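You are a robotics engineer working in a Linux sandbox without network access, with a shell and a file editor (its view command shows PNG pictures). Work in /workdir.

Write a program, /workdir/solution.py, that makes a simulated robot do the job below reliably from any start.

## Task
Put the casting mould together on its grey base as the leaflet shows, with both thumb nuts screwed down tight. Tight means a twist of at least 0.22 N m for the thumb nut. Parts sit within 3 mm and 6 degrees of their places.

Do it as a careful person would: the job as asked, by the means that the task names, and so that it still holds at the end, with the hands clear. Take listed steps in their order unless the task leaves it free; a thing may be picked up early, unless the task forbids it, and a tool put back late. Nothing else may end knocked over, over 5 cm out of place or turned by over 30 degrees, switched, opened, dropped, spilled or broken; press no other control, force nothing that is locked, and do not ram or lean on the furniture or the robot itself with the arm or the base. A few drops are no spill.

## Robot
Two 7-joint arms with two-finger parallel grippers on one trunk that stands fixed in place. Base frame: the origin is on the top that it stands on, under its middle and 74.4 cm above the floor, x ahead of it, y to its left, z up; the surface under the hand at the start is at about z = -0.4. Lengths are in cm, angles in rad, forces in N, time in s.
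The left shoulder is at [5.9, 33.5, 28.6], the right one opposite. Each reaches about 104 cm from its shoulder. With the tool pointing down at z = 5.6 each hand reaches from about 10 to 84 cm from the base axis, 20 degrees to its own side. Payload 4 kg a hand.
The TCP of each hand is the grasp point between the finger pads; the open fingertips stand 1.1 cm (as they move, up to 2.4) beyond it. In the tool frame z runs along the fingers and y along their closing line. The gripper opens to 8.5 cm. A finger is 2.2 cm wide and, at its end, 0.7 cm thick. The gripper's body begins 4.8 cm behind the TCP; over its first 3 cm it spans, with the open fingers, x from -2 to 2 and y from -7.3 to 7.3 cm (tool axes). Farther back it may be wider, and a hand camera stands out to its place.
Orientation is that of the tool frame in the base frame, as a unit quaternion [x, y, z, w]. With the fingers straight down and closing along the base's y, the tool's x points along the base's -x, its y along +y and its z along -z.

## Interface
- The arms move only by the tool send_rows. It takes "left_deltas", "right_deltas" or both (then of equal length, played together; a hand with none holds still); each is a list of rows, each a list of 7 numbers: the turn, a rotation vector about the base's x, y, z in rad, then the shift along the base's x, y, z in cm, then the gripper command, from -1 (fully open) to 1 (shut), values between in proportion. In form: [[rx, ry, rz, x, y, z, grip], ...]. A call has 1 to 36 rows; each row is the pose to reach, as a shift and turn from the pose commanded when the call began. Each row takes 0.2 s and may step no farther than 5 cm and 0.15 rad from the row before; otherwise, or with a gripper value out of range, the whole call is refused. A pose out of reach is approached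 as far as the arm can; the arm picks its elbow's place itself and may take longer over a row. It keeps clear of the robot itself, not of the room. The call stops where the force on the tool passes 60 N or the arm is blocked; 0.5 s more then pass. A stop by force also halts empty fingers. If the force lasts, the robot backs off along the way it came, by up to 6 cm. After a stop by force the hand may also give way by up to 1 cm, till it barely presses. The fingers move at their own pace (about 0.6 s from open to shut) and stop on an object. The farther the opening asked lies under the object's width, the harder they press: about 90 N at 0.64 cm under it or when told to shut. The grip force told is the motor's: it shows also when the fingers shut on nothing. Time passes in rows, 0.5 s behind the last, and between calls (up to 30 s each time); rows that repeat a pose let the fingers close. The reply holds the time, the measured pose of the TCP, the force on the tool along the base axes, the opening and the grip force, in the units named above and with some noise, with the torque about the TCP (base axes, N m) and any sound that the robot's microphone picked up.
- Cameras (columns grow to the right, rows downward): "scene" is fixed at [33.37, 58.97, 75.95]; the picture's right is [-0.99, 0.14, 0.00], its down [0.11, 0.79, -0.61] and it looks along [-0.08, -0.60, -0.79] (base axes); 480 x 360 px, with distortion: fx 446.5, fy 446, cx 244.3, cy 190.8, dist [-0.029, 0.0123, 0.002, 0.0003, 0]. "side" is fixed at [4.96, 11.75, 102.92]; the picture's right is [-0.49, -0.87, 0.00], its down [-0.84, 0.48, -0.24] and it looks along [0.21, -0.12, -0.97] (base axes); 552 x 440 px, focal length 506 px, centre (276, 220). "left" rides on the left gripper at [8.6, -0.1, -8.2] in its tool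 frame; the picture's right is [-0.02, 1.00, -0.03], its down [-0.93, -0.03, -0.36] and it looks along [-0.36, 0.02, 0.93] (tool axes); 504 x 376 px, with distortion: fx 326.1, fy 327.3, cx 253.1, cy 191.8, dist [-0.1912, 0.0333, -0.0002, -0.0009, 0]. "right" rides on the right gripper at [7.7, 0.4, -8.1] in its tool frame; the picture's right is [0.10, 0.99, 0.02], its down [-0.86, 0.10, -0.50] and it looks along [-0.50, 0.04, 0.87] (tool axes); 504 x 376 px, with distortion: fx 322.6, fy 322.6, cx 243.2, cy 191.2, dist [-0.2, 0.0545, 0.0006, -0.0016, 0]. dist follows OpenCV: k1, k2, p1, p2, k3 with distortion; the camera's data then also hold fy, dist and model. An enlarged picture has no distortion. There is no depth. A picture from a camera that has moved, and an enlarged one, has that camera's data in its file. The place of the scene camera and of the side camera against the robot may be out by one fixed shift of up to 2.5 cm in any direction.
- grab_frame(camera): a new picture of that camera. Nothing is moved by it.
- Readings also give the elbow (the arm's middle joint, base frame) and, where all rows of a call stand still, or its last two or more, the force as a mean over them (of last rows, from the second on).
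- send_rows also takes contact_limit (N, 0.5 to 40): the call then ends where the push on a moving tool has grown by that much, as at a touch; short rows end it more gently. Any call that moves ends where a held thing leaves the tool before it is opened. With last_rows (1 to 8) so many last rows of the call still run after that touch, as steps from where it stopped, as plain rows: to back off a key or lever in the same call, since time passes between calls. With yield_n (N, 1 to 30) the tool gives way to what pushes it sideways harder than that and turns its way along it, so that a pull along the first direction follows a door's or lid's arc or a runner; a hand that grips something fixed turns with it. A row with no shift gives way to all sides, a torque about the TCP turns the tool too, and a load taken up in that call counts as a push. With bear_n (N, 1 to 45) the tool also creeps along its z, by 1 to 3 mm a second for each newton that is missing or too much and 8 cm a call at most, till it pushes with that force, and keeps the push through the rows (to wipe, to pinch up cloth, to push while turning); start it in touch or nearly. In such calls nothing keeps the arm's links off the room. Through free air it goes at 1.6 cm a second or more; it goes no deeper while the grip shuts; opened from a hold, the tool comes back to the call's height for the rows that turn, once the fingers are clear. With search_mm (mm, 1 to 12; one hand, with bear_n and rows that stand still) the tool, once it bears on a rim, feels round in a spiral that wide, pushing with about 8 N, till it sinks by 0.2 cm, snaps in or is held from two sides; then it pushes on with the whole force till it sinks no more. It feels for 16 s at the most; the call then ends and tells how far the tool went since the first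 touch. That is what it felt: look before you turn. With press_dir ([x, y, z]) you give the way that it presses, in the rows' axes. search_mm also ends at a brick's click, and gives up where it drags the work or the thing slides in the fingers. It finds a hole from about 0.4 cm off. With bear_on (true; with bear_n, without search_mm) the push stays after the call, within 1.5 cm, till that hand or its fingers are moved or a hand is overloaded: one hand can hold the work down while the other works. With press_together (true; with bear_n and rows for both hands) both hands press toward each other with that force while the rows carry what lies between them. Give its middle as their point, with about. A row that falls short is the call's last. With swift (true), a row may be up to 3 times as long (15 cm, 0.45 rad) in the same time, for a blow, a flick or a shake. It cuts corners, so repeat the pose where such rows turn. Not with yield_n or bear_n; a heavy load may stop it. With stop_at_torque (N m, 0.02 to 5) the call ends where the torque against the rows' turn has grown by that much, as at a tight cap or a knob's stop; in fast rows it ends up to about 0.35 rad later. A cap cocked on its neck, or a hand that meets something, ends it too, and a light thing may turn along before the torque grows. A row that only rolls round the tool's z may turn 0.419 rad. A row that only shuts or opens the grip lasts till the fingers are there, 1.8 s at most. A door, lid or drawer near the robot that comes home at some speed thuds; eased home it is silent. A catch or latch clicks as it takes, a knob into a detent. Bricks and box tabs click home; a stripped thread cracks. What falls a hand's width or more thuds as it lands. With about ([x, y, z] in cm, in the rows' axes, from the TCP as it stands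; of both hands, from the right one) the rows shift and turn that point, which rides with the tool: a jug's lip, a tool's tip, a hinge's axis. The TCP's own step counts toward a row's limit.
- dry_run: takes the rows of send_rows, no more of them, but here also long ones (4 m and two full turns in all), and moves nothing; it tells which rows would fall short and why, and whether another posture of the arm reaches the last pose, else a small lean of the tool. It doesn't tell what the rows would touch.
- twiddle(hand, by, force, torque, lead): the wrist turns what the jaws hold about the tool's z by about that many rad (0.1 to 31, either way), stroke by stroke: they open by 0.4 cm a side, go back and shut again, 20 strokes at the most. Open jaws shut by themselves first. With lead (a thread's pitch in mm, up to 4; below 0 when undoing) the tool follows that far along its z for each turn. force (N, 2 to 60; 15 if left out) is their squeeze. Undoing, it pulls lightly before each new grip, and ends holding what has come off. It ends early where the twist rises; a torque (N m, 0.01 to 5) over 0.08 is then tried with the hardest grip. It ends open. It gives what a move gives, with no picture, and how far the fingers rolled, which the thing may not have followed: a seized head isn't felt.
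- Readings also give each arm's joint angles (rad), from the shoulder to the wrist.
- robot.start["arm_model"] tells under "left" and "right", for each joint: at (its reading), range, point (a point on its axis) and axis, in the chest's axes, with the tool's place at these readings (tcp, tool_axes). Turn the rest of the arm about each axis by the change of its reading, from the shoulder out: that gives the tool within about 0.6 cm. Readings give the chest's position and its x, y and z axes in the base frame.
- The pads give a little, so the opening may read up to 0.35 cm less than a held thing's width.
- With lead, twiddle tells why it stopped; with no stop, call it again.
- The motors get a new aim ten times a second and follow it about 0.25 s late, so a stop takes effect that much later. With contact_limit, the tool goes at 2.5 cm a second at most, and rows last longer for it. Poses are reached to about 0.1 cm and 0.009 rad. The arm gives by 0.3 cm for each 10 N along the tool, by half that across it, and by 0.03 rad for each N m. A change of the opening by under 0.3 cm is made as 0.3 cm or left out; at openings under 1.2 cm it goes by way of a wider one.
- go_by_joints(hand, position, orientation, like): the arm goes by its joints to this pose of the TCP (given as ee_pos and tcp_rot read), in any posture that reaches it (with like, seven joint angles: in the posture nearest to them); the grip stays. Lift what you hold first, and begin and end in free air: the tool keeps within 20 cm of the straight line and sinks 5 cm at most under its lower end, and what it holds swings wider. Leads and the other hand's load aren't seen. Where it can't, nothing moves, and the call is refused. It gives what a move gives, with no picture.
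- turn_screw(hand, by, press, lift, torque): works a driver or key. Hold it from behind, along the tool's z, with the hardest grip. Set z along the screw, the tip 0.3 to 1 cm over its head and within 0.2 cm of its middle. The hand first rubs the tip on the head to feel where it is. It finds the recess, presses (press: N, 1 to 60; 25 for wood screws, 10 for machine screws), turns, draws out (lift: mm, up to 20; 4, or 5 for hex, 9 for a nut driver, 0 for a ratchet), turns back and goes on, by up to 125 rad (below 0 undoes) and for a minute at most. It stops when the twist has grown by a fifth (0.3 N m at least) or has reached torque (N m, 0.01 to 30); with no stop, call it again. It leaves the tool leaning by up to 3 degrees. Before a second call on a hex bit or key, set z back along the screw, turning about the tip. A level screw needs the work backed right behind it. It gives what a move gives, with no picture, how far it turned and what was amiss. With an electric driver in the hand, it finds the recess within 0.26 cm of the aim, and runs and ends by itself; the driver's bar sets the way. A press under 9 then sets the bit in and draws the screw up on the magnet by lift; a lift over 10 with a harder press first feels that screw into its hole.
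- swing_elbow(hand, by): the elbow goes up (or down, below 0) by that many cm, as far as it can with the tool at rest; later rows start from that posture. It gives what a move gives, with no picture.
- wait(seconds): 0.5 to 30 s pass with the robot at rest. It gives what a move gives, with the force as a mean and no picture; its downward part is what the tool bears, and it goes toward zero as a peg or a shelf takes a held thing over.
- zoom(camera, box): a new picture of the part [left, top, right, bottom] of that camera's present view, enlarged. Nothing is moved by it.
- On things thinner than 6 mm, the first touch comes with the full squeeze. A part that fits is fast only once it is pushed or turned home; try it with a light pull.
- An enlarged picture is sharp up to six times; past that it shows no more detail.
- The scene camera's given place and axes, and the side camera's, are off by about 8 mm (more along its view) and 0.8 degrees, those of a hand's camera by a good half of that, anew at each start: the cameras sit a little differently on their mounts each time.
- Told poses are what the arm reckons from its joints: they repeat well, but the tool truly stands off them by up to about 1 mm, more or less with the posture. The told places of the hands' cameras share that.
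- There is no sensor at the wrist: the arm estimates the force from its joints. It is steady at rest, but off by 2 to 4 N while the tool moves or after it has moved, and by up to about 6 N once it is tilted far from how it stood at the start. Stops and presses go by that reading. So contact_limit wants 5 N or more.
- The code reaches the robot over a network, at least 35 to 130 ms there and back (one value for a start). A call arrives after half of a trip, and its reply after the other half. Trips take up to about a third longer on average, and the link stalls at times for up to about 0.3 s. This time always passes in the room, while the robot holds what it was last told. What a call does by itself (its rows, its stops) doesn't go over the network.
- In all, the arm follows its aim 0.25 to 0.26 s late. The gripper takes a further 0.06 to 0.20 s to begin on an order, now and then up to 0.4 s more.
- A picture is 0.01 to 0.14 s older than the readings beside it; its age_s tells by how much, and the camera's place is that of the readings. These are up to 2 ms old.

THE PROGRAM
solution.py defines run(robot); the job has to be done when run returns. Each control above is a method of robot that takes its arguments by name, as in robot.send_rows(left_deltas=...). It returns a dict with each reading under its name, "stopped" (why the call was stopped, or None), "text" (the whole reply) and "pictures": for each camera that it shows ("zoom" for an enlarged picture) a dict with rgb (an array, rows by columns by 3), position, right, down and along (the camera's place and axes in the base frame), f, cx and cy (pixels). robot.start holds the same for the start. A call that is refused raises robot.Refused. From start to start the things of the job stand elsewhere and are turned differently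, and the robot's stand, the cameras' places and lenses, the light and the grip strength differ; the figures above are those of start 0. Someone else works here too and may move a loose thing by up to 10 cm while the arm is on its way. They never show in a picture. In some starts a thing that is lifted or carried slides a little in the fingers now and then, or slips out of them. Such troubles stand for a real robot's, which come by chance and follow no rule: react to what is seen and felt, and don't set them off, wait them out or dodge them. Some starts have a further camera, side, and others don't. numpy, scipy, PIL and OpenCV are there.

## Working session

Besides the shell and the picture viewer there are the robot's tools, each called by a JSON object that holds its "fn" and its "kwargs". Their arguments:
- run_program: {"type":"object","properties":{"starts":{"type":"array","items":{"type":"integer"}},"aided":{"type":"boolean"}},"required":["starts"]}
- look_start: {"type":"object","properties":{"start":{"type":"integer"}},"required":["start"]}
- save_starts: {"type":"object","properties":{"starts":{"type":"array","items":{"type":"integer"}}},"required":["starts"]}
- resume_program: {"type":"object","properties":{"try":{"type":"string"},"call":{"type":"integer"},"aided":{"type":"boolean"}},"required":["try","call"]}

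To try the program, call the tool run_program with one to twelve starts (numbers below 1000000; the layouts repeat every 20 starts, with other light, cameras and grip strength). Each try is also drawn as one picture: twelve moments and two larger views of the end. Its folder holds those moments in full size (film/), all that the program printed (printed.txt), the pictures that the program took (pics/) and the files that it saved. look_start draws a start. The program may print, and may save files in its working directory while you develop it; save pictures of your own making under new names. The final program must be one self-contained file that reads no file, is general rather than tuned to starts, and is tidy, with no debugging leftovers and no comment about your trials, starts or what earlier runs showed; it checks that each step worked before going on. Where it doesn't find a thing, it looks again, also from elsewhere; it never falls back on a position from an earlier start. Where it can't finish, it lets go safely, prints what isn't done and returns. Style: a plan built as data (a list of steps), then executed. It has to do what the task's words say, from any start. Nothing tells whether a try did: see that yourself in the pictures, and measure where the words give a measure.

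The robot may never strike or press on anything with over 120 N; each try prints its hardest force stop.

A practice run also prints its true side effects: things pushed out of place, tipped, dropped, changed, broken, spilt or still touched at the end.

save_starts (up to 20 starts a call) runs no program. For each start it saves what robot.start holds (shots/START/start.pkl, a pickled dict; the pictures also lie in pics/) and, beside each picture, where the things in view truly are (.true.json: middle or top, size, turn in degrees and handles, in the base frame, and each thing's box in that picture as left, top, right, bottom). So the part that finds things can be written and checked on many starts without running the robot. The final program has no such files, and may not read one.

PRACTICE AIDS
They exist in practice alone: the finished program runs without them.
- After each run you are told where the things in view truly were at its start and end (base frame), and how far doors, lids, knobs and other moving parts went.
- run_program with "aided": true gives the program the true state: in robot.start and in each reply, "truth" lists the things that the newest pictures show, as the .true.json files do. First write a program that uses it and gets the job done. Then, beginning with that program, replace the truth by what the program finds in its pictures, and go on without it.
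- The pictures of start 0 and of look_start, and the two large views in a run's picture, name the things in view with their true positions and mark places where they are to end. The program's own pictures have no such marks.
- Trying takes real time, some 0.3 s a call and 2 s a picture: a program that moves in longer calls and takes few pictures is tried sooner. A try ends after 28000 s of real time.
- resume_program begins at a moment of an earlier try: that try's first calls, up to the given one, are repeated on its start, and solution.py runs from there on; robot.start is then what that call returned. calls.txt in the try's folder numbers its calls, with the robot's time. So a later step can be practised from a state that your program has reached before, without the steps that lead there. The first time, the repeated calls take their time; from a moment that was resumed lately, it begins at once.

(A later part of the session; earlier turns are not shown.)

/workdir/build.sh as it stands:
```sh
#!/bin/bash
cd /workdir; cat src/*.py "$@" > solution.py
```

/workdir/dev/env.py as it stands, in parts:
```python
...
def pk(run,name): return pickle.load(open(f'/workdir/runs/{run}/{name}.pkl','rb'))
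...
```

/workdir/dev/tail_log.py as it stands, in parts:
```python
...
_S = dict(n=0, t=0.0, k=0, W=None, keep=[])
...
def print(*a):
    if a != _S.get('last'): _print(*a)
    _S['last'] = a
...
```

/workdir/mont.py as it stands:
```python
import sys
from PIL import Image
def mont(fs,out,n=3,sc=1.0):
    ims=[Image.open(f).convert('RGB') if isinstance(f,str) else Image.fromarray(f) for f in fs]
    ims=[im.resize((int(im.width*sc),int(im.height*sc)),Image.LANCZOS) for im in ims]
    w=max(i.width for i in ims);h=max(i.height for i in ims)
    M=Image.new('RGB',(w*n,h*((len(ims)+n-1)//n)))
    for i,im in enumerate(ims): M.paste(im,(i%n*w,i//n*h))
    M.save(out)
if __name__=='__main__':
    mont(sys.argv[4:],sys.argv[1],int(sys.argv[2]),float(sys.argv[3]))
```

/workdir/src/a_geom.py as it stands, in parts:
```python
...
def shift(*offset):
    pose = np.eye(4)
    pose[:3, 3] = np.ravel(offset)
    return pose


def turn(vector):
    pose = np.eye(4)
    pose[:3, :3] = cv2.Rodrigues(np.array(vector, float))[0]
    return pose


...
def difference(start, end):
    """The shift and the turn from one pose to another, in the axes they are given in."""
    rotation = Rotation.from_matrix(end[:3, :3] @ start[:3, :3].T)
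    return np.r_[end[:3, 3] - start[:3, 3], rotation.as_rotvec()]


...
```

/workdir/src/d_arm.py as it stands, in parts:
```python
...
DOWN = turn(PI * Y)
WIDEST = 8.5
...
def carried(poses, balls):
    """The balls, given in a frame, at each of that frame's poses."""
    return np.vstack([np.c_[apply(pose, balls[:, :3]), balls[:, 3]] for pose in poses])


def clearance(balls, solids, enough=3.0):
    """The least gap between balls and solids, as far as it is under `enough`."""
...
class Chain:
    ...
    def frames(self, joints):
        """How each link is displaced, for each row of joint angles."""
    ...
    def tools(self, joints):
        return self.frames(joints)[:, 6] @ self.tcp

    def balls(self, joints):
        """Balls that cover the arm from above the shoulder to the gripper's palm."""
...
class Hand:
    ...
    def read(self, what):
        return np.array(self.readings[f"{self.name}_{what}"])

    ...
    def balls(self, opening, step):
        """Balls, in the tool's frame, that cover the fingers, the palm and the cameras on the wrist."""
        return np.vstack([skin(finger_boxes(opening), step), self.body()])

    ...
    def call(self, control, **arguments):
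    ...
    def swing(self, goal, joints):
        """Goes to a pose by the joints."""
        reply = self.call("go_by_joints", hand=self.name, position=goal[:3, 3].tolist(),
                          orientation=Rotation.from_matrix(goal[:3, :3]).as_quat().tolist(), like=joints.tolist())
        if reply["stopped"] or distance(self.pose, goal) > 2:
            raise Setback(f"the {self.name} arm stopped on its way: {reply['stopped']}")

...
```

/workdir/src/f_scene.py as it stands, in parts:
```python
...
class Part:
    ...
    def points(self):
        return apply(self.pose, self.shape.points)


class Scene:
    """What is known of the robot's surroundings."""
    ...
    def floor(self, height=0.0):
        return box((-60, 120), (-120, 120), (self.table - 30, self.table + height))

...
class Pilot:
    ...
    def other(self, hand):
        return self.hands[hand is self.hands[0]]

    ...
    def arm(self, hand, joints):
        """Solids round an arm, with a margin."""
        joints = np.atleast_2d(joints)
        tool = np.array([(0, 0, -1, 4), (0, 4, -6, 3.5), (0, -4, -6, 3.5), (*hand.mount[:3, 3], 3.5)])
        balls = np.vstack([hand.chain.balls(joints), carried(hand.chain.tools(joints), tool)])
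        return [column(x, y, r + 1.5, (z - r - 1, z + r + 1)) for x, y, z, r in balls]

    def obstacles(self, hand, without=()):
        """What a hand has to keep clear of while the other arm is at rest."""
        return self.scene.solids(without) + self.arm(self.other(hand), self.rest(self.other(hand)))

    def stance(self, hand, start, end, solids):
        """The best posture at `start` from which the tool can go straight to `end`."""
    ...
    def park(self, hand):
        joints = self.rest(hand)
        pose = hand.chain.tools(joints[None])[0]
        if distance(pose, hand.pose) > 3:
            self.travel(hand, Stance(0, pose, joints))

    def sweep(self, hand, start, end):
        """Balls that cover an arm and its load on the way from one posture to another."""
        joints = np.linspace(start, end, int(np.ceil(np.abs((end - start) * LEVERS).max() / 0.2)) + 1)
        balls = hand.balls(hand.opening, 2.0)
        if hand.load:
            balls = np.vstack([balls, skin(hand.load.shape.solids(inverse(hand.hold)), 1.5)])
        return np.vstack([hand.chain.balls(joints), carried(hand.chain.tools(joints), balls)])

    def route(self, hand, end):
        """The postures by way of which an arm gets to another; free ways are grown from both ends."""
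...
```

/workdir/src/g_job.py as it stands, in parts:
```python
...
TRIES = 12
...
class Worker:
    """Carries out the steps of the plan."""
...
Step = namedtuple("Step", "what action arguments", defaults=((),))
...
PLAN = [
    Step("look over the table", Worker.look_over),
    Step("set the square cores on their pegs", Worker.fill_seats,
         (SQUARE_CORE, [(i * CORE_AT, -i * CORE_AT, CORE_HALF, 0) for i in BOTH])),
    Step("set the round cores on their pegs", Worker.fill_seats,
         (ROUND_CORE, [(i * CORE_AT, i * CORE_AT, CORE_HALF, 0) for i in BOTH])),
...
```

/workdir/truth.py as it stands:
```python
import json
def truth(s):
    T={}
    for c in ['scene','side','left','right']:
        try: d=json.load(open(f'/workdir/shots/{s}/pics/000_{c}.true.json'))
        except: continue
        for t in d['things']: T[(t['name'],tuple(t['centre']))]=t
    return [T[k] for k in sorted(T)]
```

```bash
cd /workdir && for r in runs/01[5-9]_start* runs/02*_start*; do n=$(grep -c "refused" $r/log.txt 2>/dev/null); g=$(grep -c "go_by" $r/log.txt 2>/dev/null); echo -n "$(basename $r):$n/$g "; done; echo; grep -h "refused" runs/*/log.txt | sed -E 's/^[0-9]+ [0-9]+ //' | sort | uniq -c; grep -n -B4 "refused" runs/021_start7/log.txt | cut -c1-220 | head -70; head -5 runs/021_start7/calls.txt
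```

```text
015_start0:0/8 016_start0:0/0 017_start0:0/35 017_start1:0/36 017_start2:0/34 017_start3:0/32 017_start4:0/36 017_start6:0/33 018_start0:0/100 018_start1:0/131 018_start2:0/113 018_start3:0/100 018_start4:0/128 018_start6:1/127 019_start0:12/24 020_start0:0/34 021_start10:0/57 021_start11:1/243 021_start5:3/181 021_start7:6/78 021_start8:2/380 021_start9:5/152 
      4 SETBACK the left arm refused go_by_joints: it found no way there; nothing moved
     14 SETBACK the right arm refused go_by_joints: it found no way there; nothing moved
     12 SETBACK the right arm refused send_rows: row 1 steps farther than a row can; nothing moved
172-126 235 PUT none cpu 0.0
173-126 235 MEET 3.09 left cost 0.00 (0.51) tilt 0 w 3.7 from 39.8,16.2,26.2 cpu 2.6
174-126 235 ROUTE 1 cpu 0.0
175-127 240   R go_by   -> 37.21,11.04,22.13 F 1,0,-2 w 3.72 g 40 q 0.98,0.33,-0.01,1.91,0.14,0.38,-0.54 dq 0.03  
176:128 240 SETBACK the right arm refused go_by_joints: it found no way there; nothing moved
177-128 240 RAISED go_by_joints 37.21,11.04,22.13 w 3.72
178-128 240 PUT none cpu 0.0
179-128 240 PUT none cpu 0.0
180-128 240 MEET 3.94 left cost 0.00 (0.55) tilt 0 w 3.7 from 40.8,16.2,33.5 cpu 2.6
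181:129 240 SETBACK the right arm refused go_by_joints: it found no way there; nothing moved
182-129 240 RAISED go_by_joints 37.21,11.04,22.13 w 3.72
183-129 240 PUT none cpu 0.0
184-129 240 PUT none cpu 0.0
185-129 240 MEET 2.88 left cost 0.00 (0.39) tilt 0 w 3.7 from 37.3,16.4,21.7 cpu 2.6
186:130 240 SETBACK the right arm refused go_by_joints: it found no way there; nothing moved
--
316-195 367 PUT none cpu 0.0
317-195 367 MEET 3.81 left cost 0.00 (0.98) tilt 0 w 4.1 from 39.3,5.2,29.1 cpu 4.3
318-195 367 ROUTE 1 cpu 0.0
319-196 373   R go_by   -> 12.72,-17.59,15.73 F -1,-2,-5 w 4.14 g 40 q 0.65,0.47,0.09,2.20,-0.34,1.22,-1.78 dq 0.00  
320:197 373 SETBACK the right arm refused go_by_joints: it found no way there; nothing moved
--
322-197 373 PUT none cpu 0.0
323-197 373 PUT none cpu 0.0
324-197 373 MEET 3.21 left cost 0.00 (0.32) tilt 0 w 4.1 from 32.9,18.7,25.3 cpu 4.3
325-197 373 ROUTE 1 cpu 0.1
326:198 373 SETBACK the right arm refused go_by_joints: it found no way there; nothing moved
--
329-198 373 PUT none cpu 0.0
330-198 373 MEET 3.30 left cost 0.00 (0.45) tilt 0 w 4.1 from 38.4,6.5,31.2 cpu 4.3
331-198 373 ROUTE 2 cpu 0.1
332-199 384   R go_by   -> 21.35,-28.18,14.36 F -2,1,-2 w 4.14 g 40 q 0.30,0.40,0.20,2.21,-0.14,1.12,-1.78 dq 0.02  
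333:200 384 SETBACK the right arm refused go_by_joints: it found no way there; nothing moved
1 3.9 s go_by_joints
2 4.0 s zoom
3 4.1 s zoom
4 4.2 s zoom
5 4.2 s zoom
```

```bash
cd /workdir && cat > dev/tail_x.py <<'EOF'


def _probe(w):
    rng = np.random.default_rng(1); out = []; P = w.pilot
    _fl = Scene.floor; Scene.floor = lambda s, h=0: _fl(s, h + 4)
    for hand in w.hands:
        P.park(P.other(hand)); solids = P.obstacles(hand) + [w.scene.floor(8)]; n = 0
        while n < 90:
            if n % 2: tool = shift(rng.uniform((22, -15, 14), (42, 20, 42))) @ turn(Rotation.random(1, rng).as_rotvec()[0])
            else: tool = shift(rng.uniform((10, -30, 16), (40, 35, 22))) @ turn(rng.uniform(0, 7) * Z) @ DOWN @ turn(rng.uniform(-1, 1) * Y)
            if tool[2, 2] > 0.4 or clearance(carried([tool], hand.balls(WIDEST, 2.0)), solids) < 2.9: continue
            s = P.stance(hand, tool, tool, solids)
            if s.cost == np.inf: continue
            try: way = P.route(hand, s.joints) + [s.joints]
            except Setback: continue
            n += 1
            for q in way:
                q0, t0 = hand.joints, _S['t']
                try: hand.swing(hand.chain.tools(q[None])[0], q); ok = True
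                except Setback as e: ok = str(e)
                out.append((hand.name, q0, q, ok, hand.joints, _S['t'] - t0, P.other(hand).joints))
                if ok is not True: break
    pickle.dump(out, open('moves.pkl', 'wb')); print(len(out), sum(o[3] is not True for o in out))
PLAN[:] = [Step('probe', _probe)]; TRIES = 1
EOF
./build.sh dev/tail_log.py dev/tail_x.py
```

```text
(no output)
```

{"fn": "run_program", "kwargs": {"starts": [0], "aided": true}}

```text
start 0: the program ran to its end; ended at 1319 s after 220 calls; force stops 0; side effects: none; picture: runs/022_start0/film.png
truly, at the start (base frame, cm): mould base middle [29.0, 7.9, 3.9], turned -84.0 degrees; round core middle [43.8, -4.0, 0.7], turned 135.0 degrees; corner post middle [24.9, -46.3, 2.5], turned 35.0 degrees; square core middle [31.2, -39.7, 0.7], turned -107.0 degrees; corner post middle [44.0, -13.3, 2.5], turned 122.0 degrees; square core middle [35.8, -6.3, 0.7], turned 2.0 degrees; corner post middle [19.6, -43.9, 2.5], turned 98.0 degrees; round core middle [45.4, 10.4, 0.7], turned 158.0 degrees; corner post middle [14.2, -0.3, 2.5], turned 147.0 degrees; mould wall middle [23.6, 32.0, 2.7], turned 75.0 degrees; mould wall middle [26.8, 31.1, 2.7], turned 75.0 degrees; mould wall middle [30.0, 30.3, 2.7], turned 75.0 degrees; mould wall middle [33.2, 29.4, 2.7], turned 75.0 degrees; blue divider middle [39.7, 27.6, 2.7], turned 75.0 degrees; yellow divider middle [36.4, 28.5, 2.7], turned 75.0 degrees; pouring collar middle [22.2, -21.3, 0.1], turned -76.0 degrees
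truly, at the end (base frame, cm): mould base middle [29.0, 7.9, 3.9], turned -84.0 degrees; round core middle [43.8, -4.0, 0.7], turned 135.0 degrees; corner post middle [24.9, -46.3, 2.5], turned 35.0 degrees; square core middle [31.2, -39.7, 0.7], turned -107.0 degrees; corner post middle [44.0, -13.3, 2.5], turned 122.0 degrees; square core middle [35.8, -6.3, 0.7], turned 2.0 degrees; corner post middle [19.6, -43.9, 2.5], turned 98.0 degrees; round core middle [45.4, 10.4, 0.7], turned 158.0 degrees; corner post middle [14.2, -0.3, 2.5], turned 147.0 degrees; mould wall middle [23.6, 32.0, 2.7], turned 75.0 degrees; mould wall middle [26.8, 31.1, 2.7], turned 75.0 degrees; mould wall middle [30.0, 30.3, 2.7], turned 75.0 degrees; mould wall middle [33.2, 29.4, 2.7], turned 75.0 degrees; blue divider middle [39.7, 27.6, 2.7], turned 75.0 degrees; yellow divider middle [36.4, 28.5, 2.7], turned 75.0 degrees; pouring collar middle [22.2, -21.3, 0.1], turned -76.0 degrees
218 6
The mould is put together, with both thumb nuts tight.
```

```bash
cd /workdir && cat > dev/t.py <<'EOF'
exec(open('/workdir/dev/env.py').read())
run='022_start0'
class R: start=pk(run,'start')
w=Worker(R); H={h.name:h for h in w.hands}
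rows=[]
for name,q0,q,ok,q1,dt,oq in pk(run,'moves'):
    h=H[name]; Q=np.linspace(q0,q,41); T=h.chain.tools(Q); p=T[:,:3,3]
    a,b=p[0],p[-1]; t=np.clip((p-a)@(b-a)/((b-a)@(b-a)),0,1); dev=np.linalg.norm(p-a-t[:,None]*(b-a),axis=1).max(); dev2=np.linalg.norm(p-np.linspace(a,b,41),axis=1).max()
    sink=min(a[2],b[2])-p[:,2].min()
    rows.append((ok is True,dev,dev2,sink,dt,np.abs(q-q0).max(),np.abs(q1-q).max(),clearance(w.pilot.sweep(h,q0,q),w.scene.stand,10),np.abs(q-q0).argmax()))
rows=np.array(rows,float)
print(rows[rows[:,0]==0].round(2))
ok=rows[rows[:,0]==1]
print(ok[np.argsort(-ok[:,1])[:8]].round(2)); print(ok[np.argsort(-ok[:,3])[:14]].round(2))
print(np.percentile(ok[:,4]/ok[:,5],[0,10,50,90,100]), np.percentile(ok[:,6],[50,90,99,100]))
EOF
python3 dev/t.py
```

```text
[[ 0.   10.54 10.54  1.92  0.    2.51  2.51  4.2   6.  ]
 [ 0.    9.64 12.69  5.31  0.    2.47  2.47  4.01  6.  ]
 [ 0.    9.44 14.1   2.34  0.    4.31  4.31  3.52  6.  ]
 [ 0.    1.98  2.46  0.    0.    0.81  0.81  3.95  6.  ]
 [ 0.    1.75  1.96  0.    0.    0.98  0.98  1.83  0.  ]
 [ 0.    4.53  6.12  0.    0.    1.88  1.88  4.12  6.  ]]
[[ 1.   44.56 44.8   2.8  15.8   3.33  0.01  4.28  5.  ]
 [ 1.   33.15 36.69  0.   11.7   3.82  0.01  4.22  4.  ]
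 [ 1.   26.22 26.4   0.    8.9   2.55  0.01  4.32  6.  ]
 [ 1.   24.48 31.9   0.12  8.4   2.55  0.03  4.01  5.  ]
 [ 1.   21.11 27.8   0.    9.1   2.56  0.03  5.72  6.  ]
 [ 1.   20.31 32.96  2.39  8.3   2.58  0.02  4.27  5.  ]
 [ 1.   19.02 20.02  0.67 13.4   1.97  0.04  4.89  4.  ]
 [ 1.   17.66 20.04  0.    9.4   2.98  0.05  3.86  4.  ]]
[[ 1.   12.73 13.66  8.05  6.8   2.    0.06  4.11  6.  ]
 [ 1.   11.62 12.21  6.83  4.2   1.16  0.01  4.7   5.  ]
 [ 1.    5.49  7.78  3.86  3.9   1.12  0.01  4.68  4.  ]
 [ 1.   10.   10.69  3.7  13.3   4.4   0.07  4.65  6.  ]
 [ 1.   11.27 11.49  3.64  7.    2.19  0.02  3.95  6.  ]
 [ 1.    4.47  5.98  3.53  2.6   0.76  0.02  4.45  0.  ]
 [ 1.    7.93  8.85  3.45 13.9   4.55  0.02  4.01  6.  ]
 [ 1.    7.13 14.49  3.23  6.3   1.92  0.02  4.14  6.  ]
 [ 1.   12.56 12.75  3.14 14.4   4.78  0.07  4.96  6.  ]
 [ 1.   10.7  12.88  3.1  12.1   3.96  0.05  4.11  6.  ]
 [ 1.    6.33  7.91  3.03  3.6   1.    0.    3.96  5.  ]
 [ 1.    3.38  3.4   2.97  6.1   1.93  0.06  4.93  6.  ]
 [ 1.    6.15  6.26  2.92  3.9   1.13  0.09  4.01  4.  ]
 [ 1.   44.56 44.8   2.8  15.8   3.33  0.01  4.28  5.  ]]
[ 2.844  3.066  3.393  4.33  10.058] [0.025 0.065 0.149 0.174]
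```

```bash
cd /workdir && cat >> dev/t.py <<'EOF'
M=pk(run,'moves')
ex=rows[:,4]-(0.75+2.85*rows[:,5])
print(np.percentile(ex[rows[:,0]==1],[0,10,50,80,90,95,100]))
for i,(name,q0,q,ok,q1,dt,oq) in enumerate(M):
    if ok is not True or ex[i]>0.8:
        h=H[name]; o=w.pilot.other(h)
        ga=clearance(w.pilot.sweep(h,q0,q),w.pilot.arm(o,oq),30)
        print(i,name[0],'ok ' if ok is True else 'REF','ex %.1f'%ex[i],'dev %.0f sink %.1f'%(rows[i,1],rows[i,3]),q0.round(2),q.round(2),'stand %.1f arm %.1f'%(rows[i,7],ga),h.chain.tools(np.array([q0,q]))[:,:3,3].round(0).ravel())
print(H['left'].chain.limits.T)
EOF
python3 dev/t.py | tail -n +30
```

```text
[-0.763 -0.05   0.071  0.139  0.192  0.245  7.635]
29 l ok  ex 1.0 dev 21 sink 0.0 [ 1.47  0.4   0.    1.52 -2.26 -1.69 -0.24] [ 0.49 -0.09  0.    2.46 -0.21  0.33 -2.8 ] stand 5.7 arm 2.4 [33. -0. 40. 33. 16. 20.]
36 l REF ex -7.9 dev 11 sink 1.9 [ 1.27  0.24 -0.02  1.92  0.02  0.98 -0.85] [1.82 0.72 0.6  1.89 0.83 1.84 1.67] stand 4.2 arm 5.8 [16. -2. 21. 29. 15. 40.]
40 l REF ex -7.8 dev 10 sink 5.3 [ 0.93  0.38  0.02  1.92 -0.69  0.36 -2.16] [-0.15  0.83 -0.3   2.   -1.44  1.59  0.31] stand 4.0 arm 4.8 [ 34. -15.  21.  41.   1.  34.]
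77 l REF ex -13.0 dev 9 sink 2.3 [ 0.57  0.17 -0.04  2.07 -0.2   1.01  2.17] [ 1.83  0.91  0.6   1.71  0.94  1.79 -2.14] stand 3.5 arm 4.5 [26. 12. 20. 32.  6. 37.]
113 r ok  ex 0.9 dev 26 sink 0.0 [ 0.65  0.68  0.19  1.49  2.1  -1.56  0.32] [ 0.97  0.19  0.27  1.81  0.32  0.71 -2.22] stand 4.3 arm 25.6 [32. 12. 27. 48. -5. 30.]
147 r ok  ex 5.6 dev 45 sink 2.8 [ 0.59  0.69  0.29  1.37  2.75 -1.87  0.01] [ 1.71  0.59  0.    1.8   0.37  1.46 -2.77] stand 4.3 arm 7.3 [ 34. -11.  25.  13.  -5.  19.]
149 r REF ex -3.1 dev 2 sink 0.0 [ 0.7   0.61  0.06  1.87 -1.11  1.54 -2.73] [ 0.46  1.05  0.    1.78 -1.56  1.95 -1.92] stand 4.0 arm 16.9 [15.  9. 28. 31. 12. 30.]
163 r ok  ex 7.3 dev 16 sink 0.0 [ 1.1   0.46  0.02  1.79 -0.81  0.58 -1.76] [ 1.64  0.7   0.    1.57 -1.73 -1.57  0.02] stand 4.3 arm 2.5 [21. 22. 21. 33. 17. 37.]
166 r REF ex -3.5 dev 2 sink 0.0 [ 1.32  0.48  0.02  1.9   0.37  1.42 -2.75] [ 2.3   0.32  0.6   2.    0.9   1.71 -2.07] stand 1.8 arm 13.9 [ 23. -13.  20.  25. -10.  41.]
180 r ok  ex 6.0 dev 4 sink 0.0 [ 1.31  0.22 -0.04  2.33 -0.65 -0.5  -2.1 ] [ 1.07  0.55  0.    1.57 -0.34  0.84  1.09] stand 4.9 arm 13.5 [26. 16. 28. 26. 19. 19.]
184 r ok  ex 7.0 dev 19 sink 0.7 [ 0.89  0.48  0.56  1.94  2.78 -1.42 -0.03] [ 1.41  0.54  0.66  1.04  0.8  -0.17  0.45] stand 4.9 arm 14.1 [ 24. -16.  19.  46.  38.  72.]
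197 r REF ex -6.1 dev 5 sink 0.0 [ 1.02  0.76 -0.07  1.46 -0.56 -0.11 -0.44] [ 1.21  0.73  0.    2.2  -0.51 -1.77 -2.32] stand 4.1 arm 19.2 [45. 37. 24. 41. 17. 41.]
212 r ok  ex 7.6 dev 5 sink 0.0 [ 1.11  0.59  0.02  1.54  0.23  1.33 -2.57] [ 0.61  0.69  0.    1.22 -0.94  1.75 -2.08] stand 4.3 arm 19.8 [31.  0. 18. 29. 13. 35.]
[[-3.054 -2.199 -3.054  0.035 -3.054 -2.042 -3.054]
 [ 3.054  2.199  3.054  2.531  3.054  2.042  3.054]]
```

```bash
cd /workdir && cat > dev/t2.py <<'EOF'
exec(open('/workdir/dev/env.py').read())
run='022_start0'
class R: start=pk(run,'start')
w=Worker(R); H={h.name:h for h in w.hands}
M=pk(run,'moves'); L=[]
for i,(name,q0,q,ok,q1,dt,oq) in enumerate(M):
    h=H[name]; T=h.chain.tools(np.linspace(q0,q,21)); ex=dt-.75-2.85*np.abs(q-q0).max()
    F=h.chain.frames(np.linspace(q0,q,21)); wr=F[:,5,:3]@np.r_[h.chain.points[5],1]; el=F[:,3,:3]@np.r_[h.chain.points[3],1]
    tag='REF' if ok is not True else 'VIA' if ex>3 else 'ok'
    if T[-1,2,2]>-0.15 or tag!='ok': L.append((T[-1,2,2],'%3d %s %-3s tz %.2f->%.2f'%(i,name[0],tag,T[0,2,2],T[-1,2,2]),q.round(2),'wr',wr[0].round(0),wr[-1].round(0),'el',el[-1].round(0)))
for l in sorted(L,key=lambda l:l[0]): print(*l[1:])
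EOF
python3 dev/t2.py
```

```text
180 r VIA tz -0.51->-0.95 [ 1.07  0.55  0.    1.57 -0.34  0.84  1.09] wr [12. -7. 44.] [29. 10. 48.] el [ 17. -14.  64.]
147 r VIA tz -0.71->-0.72 [ 1.71  0.59  0.    1.8   0.37  1.46 -2.77] wr [ 56. -10.  47.] [-0. 11. 41.] el [  3. -10.  64.]
212 r VIA tz -0.93->-0.49 [ 0.61  0.69  0.    1.22 -0.94  1.75 -2.08] wr [28. 12. 47.] [52. -0. 50.] el [ 28. -18.  61.]
166 r REF tz -0.75->-0.24 [ 2.3   0.32  0.6   2.    0.9   1.71 -2.07] wr [17.  7. 43.] [-3.  2. 48.] el [ -3. -22.  68.]
142 r ok  tz -1.00->-0.14 [ 1.44  0.73  0.    1.71  1.37  1.55 -0.88] wr [ 26. -18.  48.] [12. 15. 36.] el [10. -5. 60.]
 50 l ok  tz -1.00->-0.14 [1.32 0.23 0.   2.24 1.27 1.63 0.15] wr [23. 27. 49.] [13.  5. 45.] el [ 9. 24. 70.]
 69 l ok  tz -1.00->-0.13 [ 0.02  0.62  0.    1.83 -1.09  1.78  0.45] wr [21.  2. 49.] [50. 32. 39.] el [30. 33. 63.]
163 r VIA tz -0.82->-0.12 [ 1.64  0.7   0.    1.57 -1.73 -1.57  0.02] wr [26.  5. 47.] [ 2. 18. 41.] el [ 5. -6. 61.]
131 r ok  tz -1.00->-0.08 [ 1.11  0.6   0.    2.44 -0.37 -1.39 -2.57] wr [ 31. -10.  50.] [18. -9. 32.] el [ 17. -12.  63.]
 43 l ok  tz -0.57->-0.08 [ 0.35  0.83  0.    1.59 -1.32  1.68  1.01] wr [46.  8. 51.] [55. 15. 33.] el [35. 23. 57.]
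121 r ok  tz -0.69->-0.03 [ 1.85  0.29  0.    2.4   1.24  1.69 -1.56] wr [47. -0. 41.] [-1. -8. 41.] el [  3. -21.  69.]
 95 l ok  tz -0.99->-0.01 [-0.25  0.72  0.    2.28 -0.84  1.66 -0.2 ] wr [15.  0. 50.] [37. 41. 29.] el [33. 40. 60.]
176 r ok  tz -0.82->0.02 [ 0.27  0.75 -0.3   1.6  -1.08  1.83 -1.66] wr [38. -6. 44.] [ 52. -11.  39.] el [ 34. -26.  59.]
 33 l ok  tz -0.96->0.03 [-0.19  0.95  0.    2.11 -0.82  1.65 -1.98] wr [23.  4. 51.] [42. 40. 22.] el [40. 40. 53.]
208 r ok  tz -0.96->0.06 [ 1.62  0.86  0.    1.93  1.37  1.71 -2.11] wr [18. 12. 49.] [ 4. 10. 26.] el [ 5. -1. 56.]
 52 l ok  tz -0.87->0.07 [ 1.42  0.88  0.    2.15  1.42  1.66 -1.49] wr [ 4. -0. 47.] [11. -3. 24.] el [11.  1. 56.]
 90 l ok  tz -1.00->0.09 [ 0.03  0.6  -0.3   1.98 -1.33  1.64  0.7 ] wr [34. -2. 49.] [45. 23. 38.] el [30. 33. 63.]
 36 l REF tz -1.00->0.11 [1.82 0.72 0.6  1.89 0.83 1.84 1.67] wr [16. -2. 52.] [ 12. -10.  36.] el [-0.  6. 60.]
184 r VIA tz -0.82->0.16 [ 1.41  0.54  0.66  1.04  0.8  -0.17  0.45] wr [ 41. -14.  44.] [30. 12. 67.] el [ 10. -12.  65.]
 40 l REF tz -0.83->0.19 [-0.15  0.83 -0.3   2.   -1.44  1.59  0.31] wr [30.  2. 47.] [47. 30. 28.] el [36. 38. 57.]
 77 l REF tz -0.98->0.21 [ 1.83  0.91  0.6   1.71  0.94  1.79 -2.14] wr [32. 15. 51.] [ 11. -16.  31.] el [-2.  0. 54.]
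149 r REF tz -0.33->0.35 [ 0.46  1.05  0.    1.78 -1.56  1.95 -1.92] wr [40. -6. 38.] [ 47. -12.  19.] el [ 39. -17.  49.]
197 r REF tz -0.53->0.38 [ 1.21  0.73  0.    2.2  -0.51 -1.77 -2.32] wr [32. 14. 40.] [18. -1. 29.] el [16. -7. 60.]
```

```bash
cd /workdir && cat > dev/tail_x.py <<'EOF'


def _probe(w):
    rng = np.random.default_rng(int(abs(w.hands[0].told_mount[0, 3]) * 1e6)); out = []; P = w.pilot
    _fl = Scene.floor; Scene.floor = lambda s, h=0: _fl(s, h + 4)
    def go(hand, q, tag):
        q0 = hand.joints; hand.call('wait', seconds=0.5); t0 = _S['t']; why = ''
        T = hand.chain.tools(q[None])[0]
        try: hand.swing(T, q); ok = True
        except Setback as e:
            ok = str(e); D = [difference(hand.pose, t) for t in hand.chain.tools(np.linspace(q0, q, 13)[1:])]
            try: why = hand.robot.dry_run(**{hand.name + '_deltas': [[*map(float, d[3:]), *map(float, d[:3]), -1.0] for d in D]})['text']
            except Exception as e: why = str(e)
        out.append((hand.name, q0, q, ok, hand.joints, _S['t'] - t0, P.other(hand).joints, tag, why)); return ok is True
    for hand in w.hands:
        P.park(P.other(hand)); solids = P.obstacles(hand) + [w.scene.floor(8)]; n = 0
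        while n < 70:
            tool = shift(rng.uniform((22, -15, 14), (42, 20, 42))) @ turn(Rotation.random(1, rng).as_rotvec()[0]) @ shift(-11 * Z)
            if not -0.25 < tool[2, 2] < 0.4 or clearance(carried([tool], hand.balls(WIDEST, 2.0)), solids) < 2.9: continue
            s = P.stance(hand, tool, tool, solids)
            if s.cost == np.inf: continue
            try: P.park(hand); way = P.route(hand, s.joints) + [s.joints]
            except Setback: continue
            n += 1
            for q in way:
                if not go(hand, q, 'first'):
                    for t in (0.34, 0.5, 0.5, 1):
                        if not go(hand, hand.joints + t * (q - hand.joints), 'part'): break
                    else: continue
                    break
    pickle.dump(out, open('moves.pkl', 'wb')); print(len(out), sum(o[3] is not True for o in out))
PLAN[:] = [Step('probe', _probe)]; TRIES = 1
EOF
./build.sh dev/tail_log.py dev/tail_x.py
```

```text
(no output)
```

{"fn": "run_program", "kwargs": {"starts": [0], "aided": true}}

```text
start 0: the program ran to its end; ended at 2738 s after 1062 calls; force stops 0; side effects: none; picture: runs/023_start0/film.png
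truly, at the start (base frame, cm): mould base middle [29.0, 7.9, 3.9], turned -84.0 degrees; round core middle [43.8, -4.0, 0.7], turned 135.0 degrees; corner post middle [24.9, -46.3, 2.5], turned 35.0 degrees; square core middle [31.2, -39.7, 0.7], turned -107.0 degrees; corner post middle [44.0, -13.3, 2.5], turned 122.0 degrees; square core middle [35.8, -6.3, 0.7], turned 2.0 degrees; corner post middle [19.6, -43.9, 2.5], turned 98.0 degrees; round core middle [45.4, 10.4, 0.7], turned 158.0 degrees; corner post middle [14.2, -0.3, 2.5], turned 147.0 degrees; mould wall middle [23.6, 32.0, 2.7], turned 75.0 degrees; mould wall middle [26.8, 31.1, 2.7], turned 75.0 degrees; mould wall middle [30.0, 30.3, 2.7], turned 75.0 degrees; mould wall middle [33.2, 29.4, 2.7], turned 75.0 degrees; blue divider middle [39.7, 27.6, 2.7], turned 75.0 degrees; yellow divider middle [36.4, 28.5, 2.7], turned 75.0 degrees; pouring collar middle [22.2, -21.3, 0.1], turned -76.0 degrees
truly, at the end (base frame, cm): mould base middle [29.0, 7.9, 3.9], turned -84.0 degrees; round core middle [43.8, -4.0, 0.7], turned 135.0 degrees; corner post middle [24.9, -46.3, 2.5], turned 35.0 degrees; square core middle [31.2, -39.7, 0.7], turned -107.0 degrees; corner post middle [44.0, -13.3, 2.5], turned 122.0 degrees; square core middle [35.8, -6.3, 0.7], turned 2.0 degrees; corner post middle [19.6, -43.9, 2.5], turned 98.0 degrees; round core middle [45.4, 10.4, 0.7], turned 158.0 degrees; corner post middle [14.2, -0.3, 2.5], turned 147.0 degrees; mould wall middle [23.6, 32.0, 2.7], turned 75.0 degrees; mould wall middle [26.8, 31.1, 2.7], turned 75.0 degrees; mould wall middle [30.0, 30.3, 2.7], turned 75.0 degrees; mould wall middle [33.2, 29.4, 2.7], turned 75.0 degrees; blue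 divider middle [39.7, 27.6, 2.7], turned 75.0 degrees; yellow divider middle [36.4, 28.5, 2.7], turned 75.0 degrees; pouring collar middle [22.2, -21.3, 0.1], turned -76.0 degrees
387 101
The mould is put together, with both thumb nuts tight.
```

```bash
cd /workdir && cat > dev/t2.py <<'EOF'
exec(open('/workdir/dev/env.py').read())
run='023_start0'
class R: start=pk(run,'start')
w=Worker(R); H={h.name:h for h in w.hands}
M=pk(run,'moves'); L=[]; import collections,re
C=collections.Counter(); rows=[]
for i,(name,q0,q,ok,q1,dt,oq,tag,why) in enumerate(M):
    h=H[name]; T=h.chain.tools(np.linspace(q0,q,21)); ex=dt-.75-2.85*np.abs(q-q0).max()
    F=h.chain.frames(np.linspace(q0,q,21)); wr=F[:,5,:3]@np.r_[h.chain.points[5],1]
    rows.append((ok is True,T[-1,2,2],T[:,2,2].max(),abs(q[5]),wr[-1,2],ex,tag=='first'))
    if ok is not True: C[re.sub(r'[-0-9.]+','N',why)[:200]]+=1
rows=np.array(rows,float)
for k,v in C.most_common(6): print(v,k)
for col,nm,b in ((1,'tz',np.arange(-.3,.45,.05)),(2,'tzmax',np.arange(-.3,.6,.05)),(3,'q6',np.arange(0.8,2.1,.1)),(4,'wrz',np.arange(10,50,4))):
    print(nm,' '.join('%.2f:%d/%d'%(lo,((rows[:,col]>=lo)&(rows[:,col]<hi)&(rows[:,0]==0)).sum(),((rows[:,col]>=lo)&(rows[:,col]<hi)).sum()) for lo,hi in zip(b,b[1:])))
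print(np.percentile(rows[rows[:,0]==1,5],[0,50,90,99,100]))
EOF
python3 dev/t2.py
```

```text
72 every row is in reach
3 left hand would fall short: row N (row N: the arm would meet the robot's body; short by N cm and N rad; another posture of the arm reaches the last pose)
3 right hand would fall short: row N, N, N, N (row N: the arm would meet the robot's body; short by N cm and N rad; another posture of the arm reaches the last pose)
3 right hand would fall short: row N (row N: the arm would meet the robot's body; short by N cm and N rad; no clear posture reaches the last pose from here; it does with the tool turned by [N, N, N] rad
2 left hand would fall short: row N, N, N (row N: joint N, N at its end (N is at the shoulder); short by N cm and N rad; another posture of the arm reaches the last pose)
1 left hand would fall short: row N, N, N, N (row N: the arm would meet the robot's body; short by N cm and N rad; another posture of the arm reaches the last pose)
tz -0.30:0/6 -0.25:4/25 -0.20:2/32 -0.15:5/27 -0.10:2/21 -0.05:6/28 -0.00:4/20 0.05:12/29 0.10:11/16 0.15:10/15 0.20:11/14 0.25:13/15 0.30:4/5 0.35:5/7
tzmax -0.30:0/6 -0.25:4/24 -0.20:2/30 -0.15:4/23 -0.10:3/23 -0.05:6/26 -0.00:4/21 0.05:11/31 0.10:11/15 0.15:10/16 0.20:11/14 0.25:13/15 0.30:4/5 0.35:5/8 0.40:0/1 0.45:1/3 0.50:1/1
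q6 0.80:0/3 0.90:1/4 1.00:0/1 1.10:2/11 1.20:1/7 1.30:0/5 1.40:4/14 1.50:2/33 1.60:14/88 1.70:28/86 1.80:21/60 1.90:28/46
wrz 10.00:0/0 14.00:0/0 18.00:10/11 22.00:17/30 26.00:29/58 30.00:12/43 34.00:12/54 38.00:6/35 42.00:3/43
[-1.45   0.007  0.12   1.28  12.237]
```

```bash
cd /workdir && cat > dev/t3.py <<'EOF'
exec(open('/workdir/dev/env.py').read())
run='023_start0'
class R: start=pk(run,'start')
w=Worker(R); H={h.name:h for h in w.hands}
M=pk(run,'moves'); A=[];B=[]
for i,(name,q0,q,ok,q1,dt,oq,tag,why) in enumerate(M):
    h=H[name]; T=h.chain.tools(np.linspace(q0,q,21)); ex=dt-.75-2.85*np.abs(q-q0).max()
    F=h.chain.frames(np.linspace(q0,q,21)); wr=F[:,5,:3]@np.r_[h.chain.points[5],1]
    sink=min(T[0,2,3],T[-1,2,3])-T[:,2,3].min()
    s='%3d %s %s tz %.2f>%.2f sink %.1f q %s wr %s tcp %s>%s ex %.1f %s'%(i,name[0],tag[0],T[0,2,2],T[-1,2,2],sink,','.join('%.1f'%v for v in q),','.join('%.0f'%v for v in wr[-1]),'%.0f'%T[0,2,3],','.join('%.0f'%v for v in T[-1,:3,3]),ex,'body' if 'body' in why else 'end' if 'its end' in why else '')
    if ok is not True and T[-1,2,2]<0.06: A.append(s)
    if ok is True and (T[-1,2,2]>0.1 or ex>1.3): B.append(s)
print(len(A)); print('\n'.join(A[:45])); print(); print('\n'.join(B))
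EOF
python3 dev/t3.py
```

```text
34
 52 l f tz -0.50>-0.12 sink 0.0 q 2.0,0.2,-0.2,2.4,0.6,1.9,2.2 wr -7,12,43 tcp 30>21,26,39 ex -2.0 body
 53 l p tz -0.50>-0.39 sink 0.0 q 2.0,0.2,0.1,2.3,0.7,1.7,2.3 wr -4,7,45 tcp 30>22,20,33 ex -1.2 
 55 l f tz -0.07>-0.12 sink 0.0 q 1.9,0.9,0.0,1.6,1.0,1.8,2.7 wr -9,-17,29 tcp 29>20,-7,25 ex -2.8 
 59 l p tz -0.12>-0.12 sink 0.0 q 1.9,0.9,0.0,1.6,1.0,1.8,2.7 wr -9,-17,29 tcp 26>20,-7,25 ex -1.2 
 95 l f tz -1.00>-0.14 sink 5.2 q 1.9,0.5,0.0,1.8,1.0,2.0,-0.6 wr -7,-8,46 tcp 42>21,3,42 ex -8.9 
 99 l p tz -0.37>-0.14 sink 0.0 q 1.9,0.5,0.0,1.8,1.0,2.0,-0.6 wr -7,-8,46 tcp 40>21,3,42 ex -2.1 
222 r f tz -1.00>-0.02 sink 0.6 q 1.9,0.9,0.3,1.5,0.9,1.9,1.5 wr -2,21,34 tcp 42>24,6,33 ex -8.7 body
226 r p tz -0.30>-0.02 sink 0.0 q 1.9,0.9,0.3,1.5,0.9,1.9,1.5 wr -2,21,34 tcp 32>24,6,33 ex -2.1 
232 r f tz -1.00>-0.17 sink 0.3 q 1.9,0.8,0.3,1.4,0.8,1.9,-2.9 wr -4,22,39 tcp 42>21,5,34 ex -5.0 
236 r p tz -0.41>-0.17 sink 0.0 q 1.9,0.8,0.3,1.4,0.8,1.9,-2.9 wr -4,22,39 tcp 33>21,5,34 ex -1.5 
240 r f tz -1.00>-0.04 sink 2.6 q 2.0,0.7,0.3,1.7,0.9,1.9,-1.1 wr -6,14,37 tcp 42>21,-1,36 ex -5.1 
244 r p tz -0.30>-0.04 sink 0.0 q 2.0,0.7,0.3,1.7,0.9,1.9,-1.1 wr -6,14,37 tcp 34>21,-1,36 ex -1.5 
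245 r f tz -1.00>0.05 sink 3.9 q 1.9,0.9,0.6,1.6,0.8,1.8,1.1 wr 8,20,34 tcp 42>30,-2,36 ex -6.8 end
249 r p tz -0.25>0.05 sink 0.0 q 1.9,0.9,0.6,1.6,0.8,1.8,1.1 wr 8,20,34 tcp 33>30,-2,36 ex -1.8 
253 r f tz -1.00>-0.45 sink 6.4 q 2.7,0.5,1.2,1.6,0.7,1.4,1.9 wr -10,6,58 tcp 42>17,5,44 ex -7.5 body
257 r p tz -0.64>-0.45 sink 0.0 q 2.7,0.5,1.2,1.6,0.7,1.4,1.9 wr -10,6,58 tcp 39>17,5,44 ex -2.1 body
259 r f tz -0.85>-0.66 sink 0.0 q 2.9,-0.1,0.3,0.8,0.4,1.6,-2.3 wr -7,-23,95 tcp 43>-19,-3,74 ex -3.9 body
260 r p tz -0.85>-0.90 sink 0.0 q 2.5,0.1,0.4,1.2,0.4,1.8,-1.6 wr -13,-4,79 tcp 43>-3,4,51 ex -1.8 body
275 r f tz -0.82>-0.76 sink 0.0 q 2.4,0.3,0.1,2.1,0.5,1.2,0.0 wr -15,-7,43 tcp 29>5,-9,20 ex -2.3 body
276 r p tz -0.82>-0.81 sink 0.0 q 2.0,0.2,-0.0,2.1,0.4,1.4,0.3 wr -8,-5,51 tcp 29>9,-12,26 ex -1.3 
291 r f tz -1.00>-0.06 sink 0.7 q 1.9,0.8,0.3,1.6,1.0,1.8,-2.5 wr -2,19,35 tcp 42>26,5,33 ex -10.1 
295 r p tz -0.32>-0.06 sink 0.0 q 1.9,0.8,0.3,1.6,1.0,1.8,-2.5 wr -2,19,35 tcp 32>26,5,33 ex -2.3 
299 r f tz -1.00>0.04 sink 0.0 q 1.8,0.9,0.0,1.7,1.2,1.9,2.1 wr -7,16,29 tcp 42>23,8,31 ex -8.7 body
303 r p tz -0.20>0.04 sink 0.0 q 1.8,0.9,0.0,1.7,1.2,1.9,2.1 wr -7,16,29 tcp 31>23,8,31 ex -2.1 
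336 r f tz -1.00>-0.22 sink 0.0 q 1.9,0.8,0.0,1.5,0.8,1.9,1.4 wr -11,18,36 tcp 42>16,4,29 ex -9.8 body
340 r p tz -0.43>-0.22 sink 0.0 q 1.9,0.8,0.0,1.5,0.8,1.9,1.4 wr -11,18,36 tcp 30>16,4,29 ex -2.3 
349 r f tz -1.00>0.05 sink 0.0 q 1.9,0.7,0.3,1.6,-1.9,-1.7,0.1 wr -1,18,38 tcp 42>29,11,40 ex -10.1 
353 r p tz -0.10>0.05 sink 0.0 q 1.9,0.7,0.3,1.6,-1.9,-1.7,0.1 wr -1,18,38 tcp 42>29,11,40 ex -2.3 
357 r f tz -1.00>-0.23 sink 0.0 q 1.8,0.9,-0.3,1.7,1.2,1.8,0.2 wr -12,13,32 tcp 42>18,11,25 ex -5.1 body
361 r p tz -0.38>-0.23 sink 0.0 q 1.8,0.9,-0.3,1.7,1.2,1.8,0.2 wr -12,13,32 tcp 28>18,11,25 ex -1.5 
364 r f tz -0.82>-0.66 sink 1.6 q 2.8,0.1,0.9,2.2,0.0,1.7,-0.1 wr -6,-9,50 tcp 39>5,-29,29 ex -2.3 body
368 r p tz -0.77>-0.66 sink 0.0 q 2.8,0.1,0.9,2.2,0.0,1.7,-0.1 wr -6,-9,50 tcp 28>5,-29,29 ex -1.7 body
380 r f tz -1.00>-0.01 sink 3.8 q 2.0,0.7,0.3,1.6,1.0,1.9,0.1 wr -7,16,39 tcp 42>22,5,39 ex -5.2 
384 r p tz -0.28>-0.01 sink 0.0 q 2.0,0.7,0.3,1.6,1.0,1.9,0.1 wr -7,16,39 tcp 37>22,5,39 ex -1.6 

  3 l p tz -0.03>0.68 sink 0.0 q 0.5,-0.4,-1.0,1.2,-1.5,-0.5,-1.1 wr -13,15,84 tcp 81>-3,-5,105 ex 0.0 
 27 l p tz -0.12>0.15 sink 0.0 q -0.8,0.5,-0.3,2.3,-1.0,1.8,-0.3 wr 31,50,35 tcp 36>30,20,40 ex -0.0 
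 39 l p tz 0.10>0.37 sink 0.0 q -0.6,-0.2,-0.1,1.9,0.7,-0.6,-0.2 wr 25,43,68 tcp 74>53,46,79 ex 0.0 
 40 l p tz 0.37>0.44 sink 0.0 q -0.5,-0.2,-0.1,1.9,0.8,-0.9,-0.3 wr 27,41,66 tcp 79>54,34,80 ex 0.0 
 41 l p tz 0.44>0.47 sink 0.0 q -0.4,-0.2,-0.1,1.9,0.9,-1.2,-0.4 wr 29,40,65 tcp 80>51,22,79 ex -0.0 
 49 l f tz -1.00>0.17 sink 0.0 q -0.8,-0.4,-0.3,1.8,1.2,-0.2,0.7 wr 22,35,71 tcp 42>50,46,76 ex 1.2 
 50 l f tz 0.17>0.11 sink 0.0 q -0.1,0.5,0.0,2.2,1.6,-1.7,-0.0 wr 40,37,37 tcp 76>41,6,40 ex -0.0 
 75 l p tz -0.00>0.14 sink 0.0 q 1.6,1.0,-0.1,1.6,1.4,1.9,-2.0 wr 0,-18,26 tcp 28>30,-10,30 ex 0.0 
 76 l p tz 0.14>0.21 sink 0.0 q 1.7,1.0,-0.0,1.6,1.4,1.9,-2.1 wr -2,-18,25 tcp 30>28,-12,31 ex 0.1 
 87 l p tz 0.04>0.27 sink 0.0 q 1.7,0.7,0.0,2.3,1.1,1.9,2.7 wr 3,3,30 tcp 37>30,15,39 ex 0.1 
107 l p tz 0.07>0.22 sink 0.0 q 2.5,1.2,1.0,1.8,0.9,1.2,2.0 wr -11,-11,23 tcp 26>19,-12,30 ex -0.2 
129 l f tz -0.00>0.13 sink 0.0 q 0.2,0.8,0.0,1.8,1.7,-1.8,0.2 wr 51,23,29 tcp 55>38,-5,33 ex -0.0 
145 l f tz -1.00>0.88 sink 0.0 q 2.5,-0.2,-0.1,0.9,0.7,-0.4,-0.1 wr -5,27,93 tcp 42>-20,28,120 ex 1.6 
146 l f tz 0.88>0.58 sink 0.0 q 2.9,0.1,-0.2,0.6,0.9,0.3,-0.2 wr -19,31,94 tcp 120>-43,22,112 ex 0.2 
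147 l f tz 0.58>-0.24 sink 2.4 q 2.5,1.2,1.0,1.7,0.4,1.1,-1.9 wr -13,-13,27 tcp 112>17,-11,20 ex 12.2 
173 l f tz -1.00>0.81 sink 0.0 q 2.2,-0.6,-0.2,1.4,-1.0,-0.4,0.0 wr 3,37,85 tcp 42>-2,20,110 ex 0.2 
174 l f tz 0.81>0.13 sink 0.0 q 2.9,0.2,-0.4,1.4,-0.5,-0.2,-0.0 wr -32,37,69 tcp 110>-62,39,73 ex -1.4 
194 l p tz -0.03>0.27 sink 0.0 q -0.4,0.8,-0.6,2.1,-1.1,1.6,1.2 wr 45,32,30 tcp 35>31,5,39 ex 0.1 
204 l p tz -0.00>0.18 sink 0.0 q 1.3,1.1,1.0,1.7,0.6,1.6,0.1 wr 44,2,30 tcp 31>40,32,36 ex -0.1 
205 l p tz 0.18>0.36 sink 0.0 q 1.4,1.2,1.2,1.8,0.7,1.5,0.2 wr 42,1,30 tcp 36>40,30,41 ex -0.1 
212 r p tz -0.12>0.12 sink 0.0 q 2.4,0.6,0.3,2.3,0.9,1.7,-2.1 wr -11,-6,32 tcp 27>19,-12,36 ex 0.1 
213 r p tz 0.11>0.23 sink 0.0 q 2.4,0.6,0.4,2.3,0.9,1.8,-2.1 wr -11,-5,33 tcp 36>18,-12,40 ex 0.0 
261 r f tz -1.00>-0.17 sink 3.2 q 1.7,0.8,0.0,1.9,-2.4,-1.7,-0.2 wr -2,11,28 tcp 42>23,-6,23 ex 4.2 
271 r p tz -0.11>0.33 sink 0.0 q 0.5,0.8,0.0,2.4,1.3,-1.9,2.8 wr 31,-19,27 tcp 28>25,10,37 ex -0.0 
308 r p tz -0.25>0.18 sink 0.0 q 1.7,0.9,0.0,2.4,-1.3,-1.8,2.2 wr 3,-4,25 tcp 22>31,7,30 ex -0.1 
373 r p tz 0.04>0.15 sink 0.0 q 2.7,0.7,0.2,2.4,1.3,1.6,0.4 wr -17,-17,31 tcp 33>7,2,36 ex 0.1 
```

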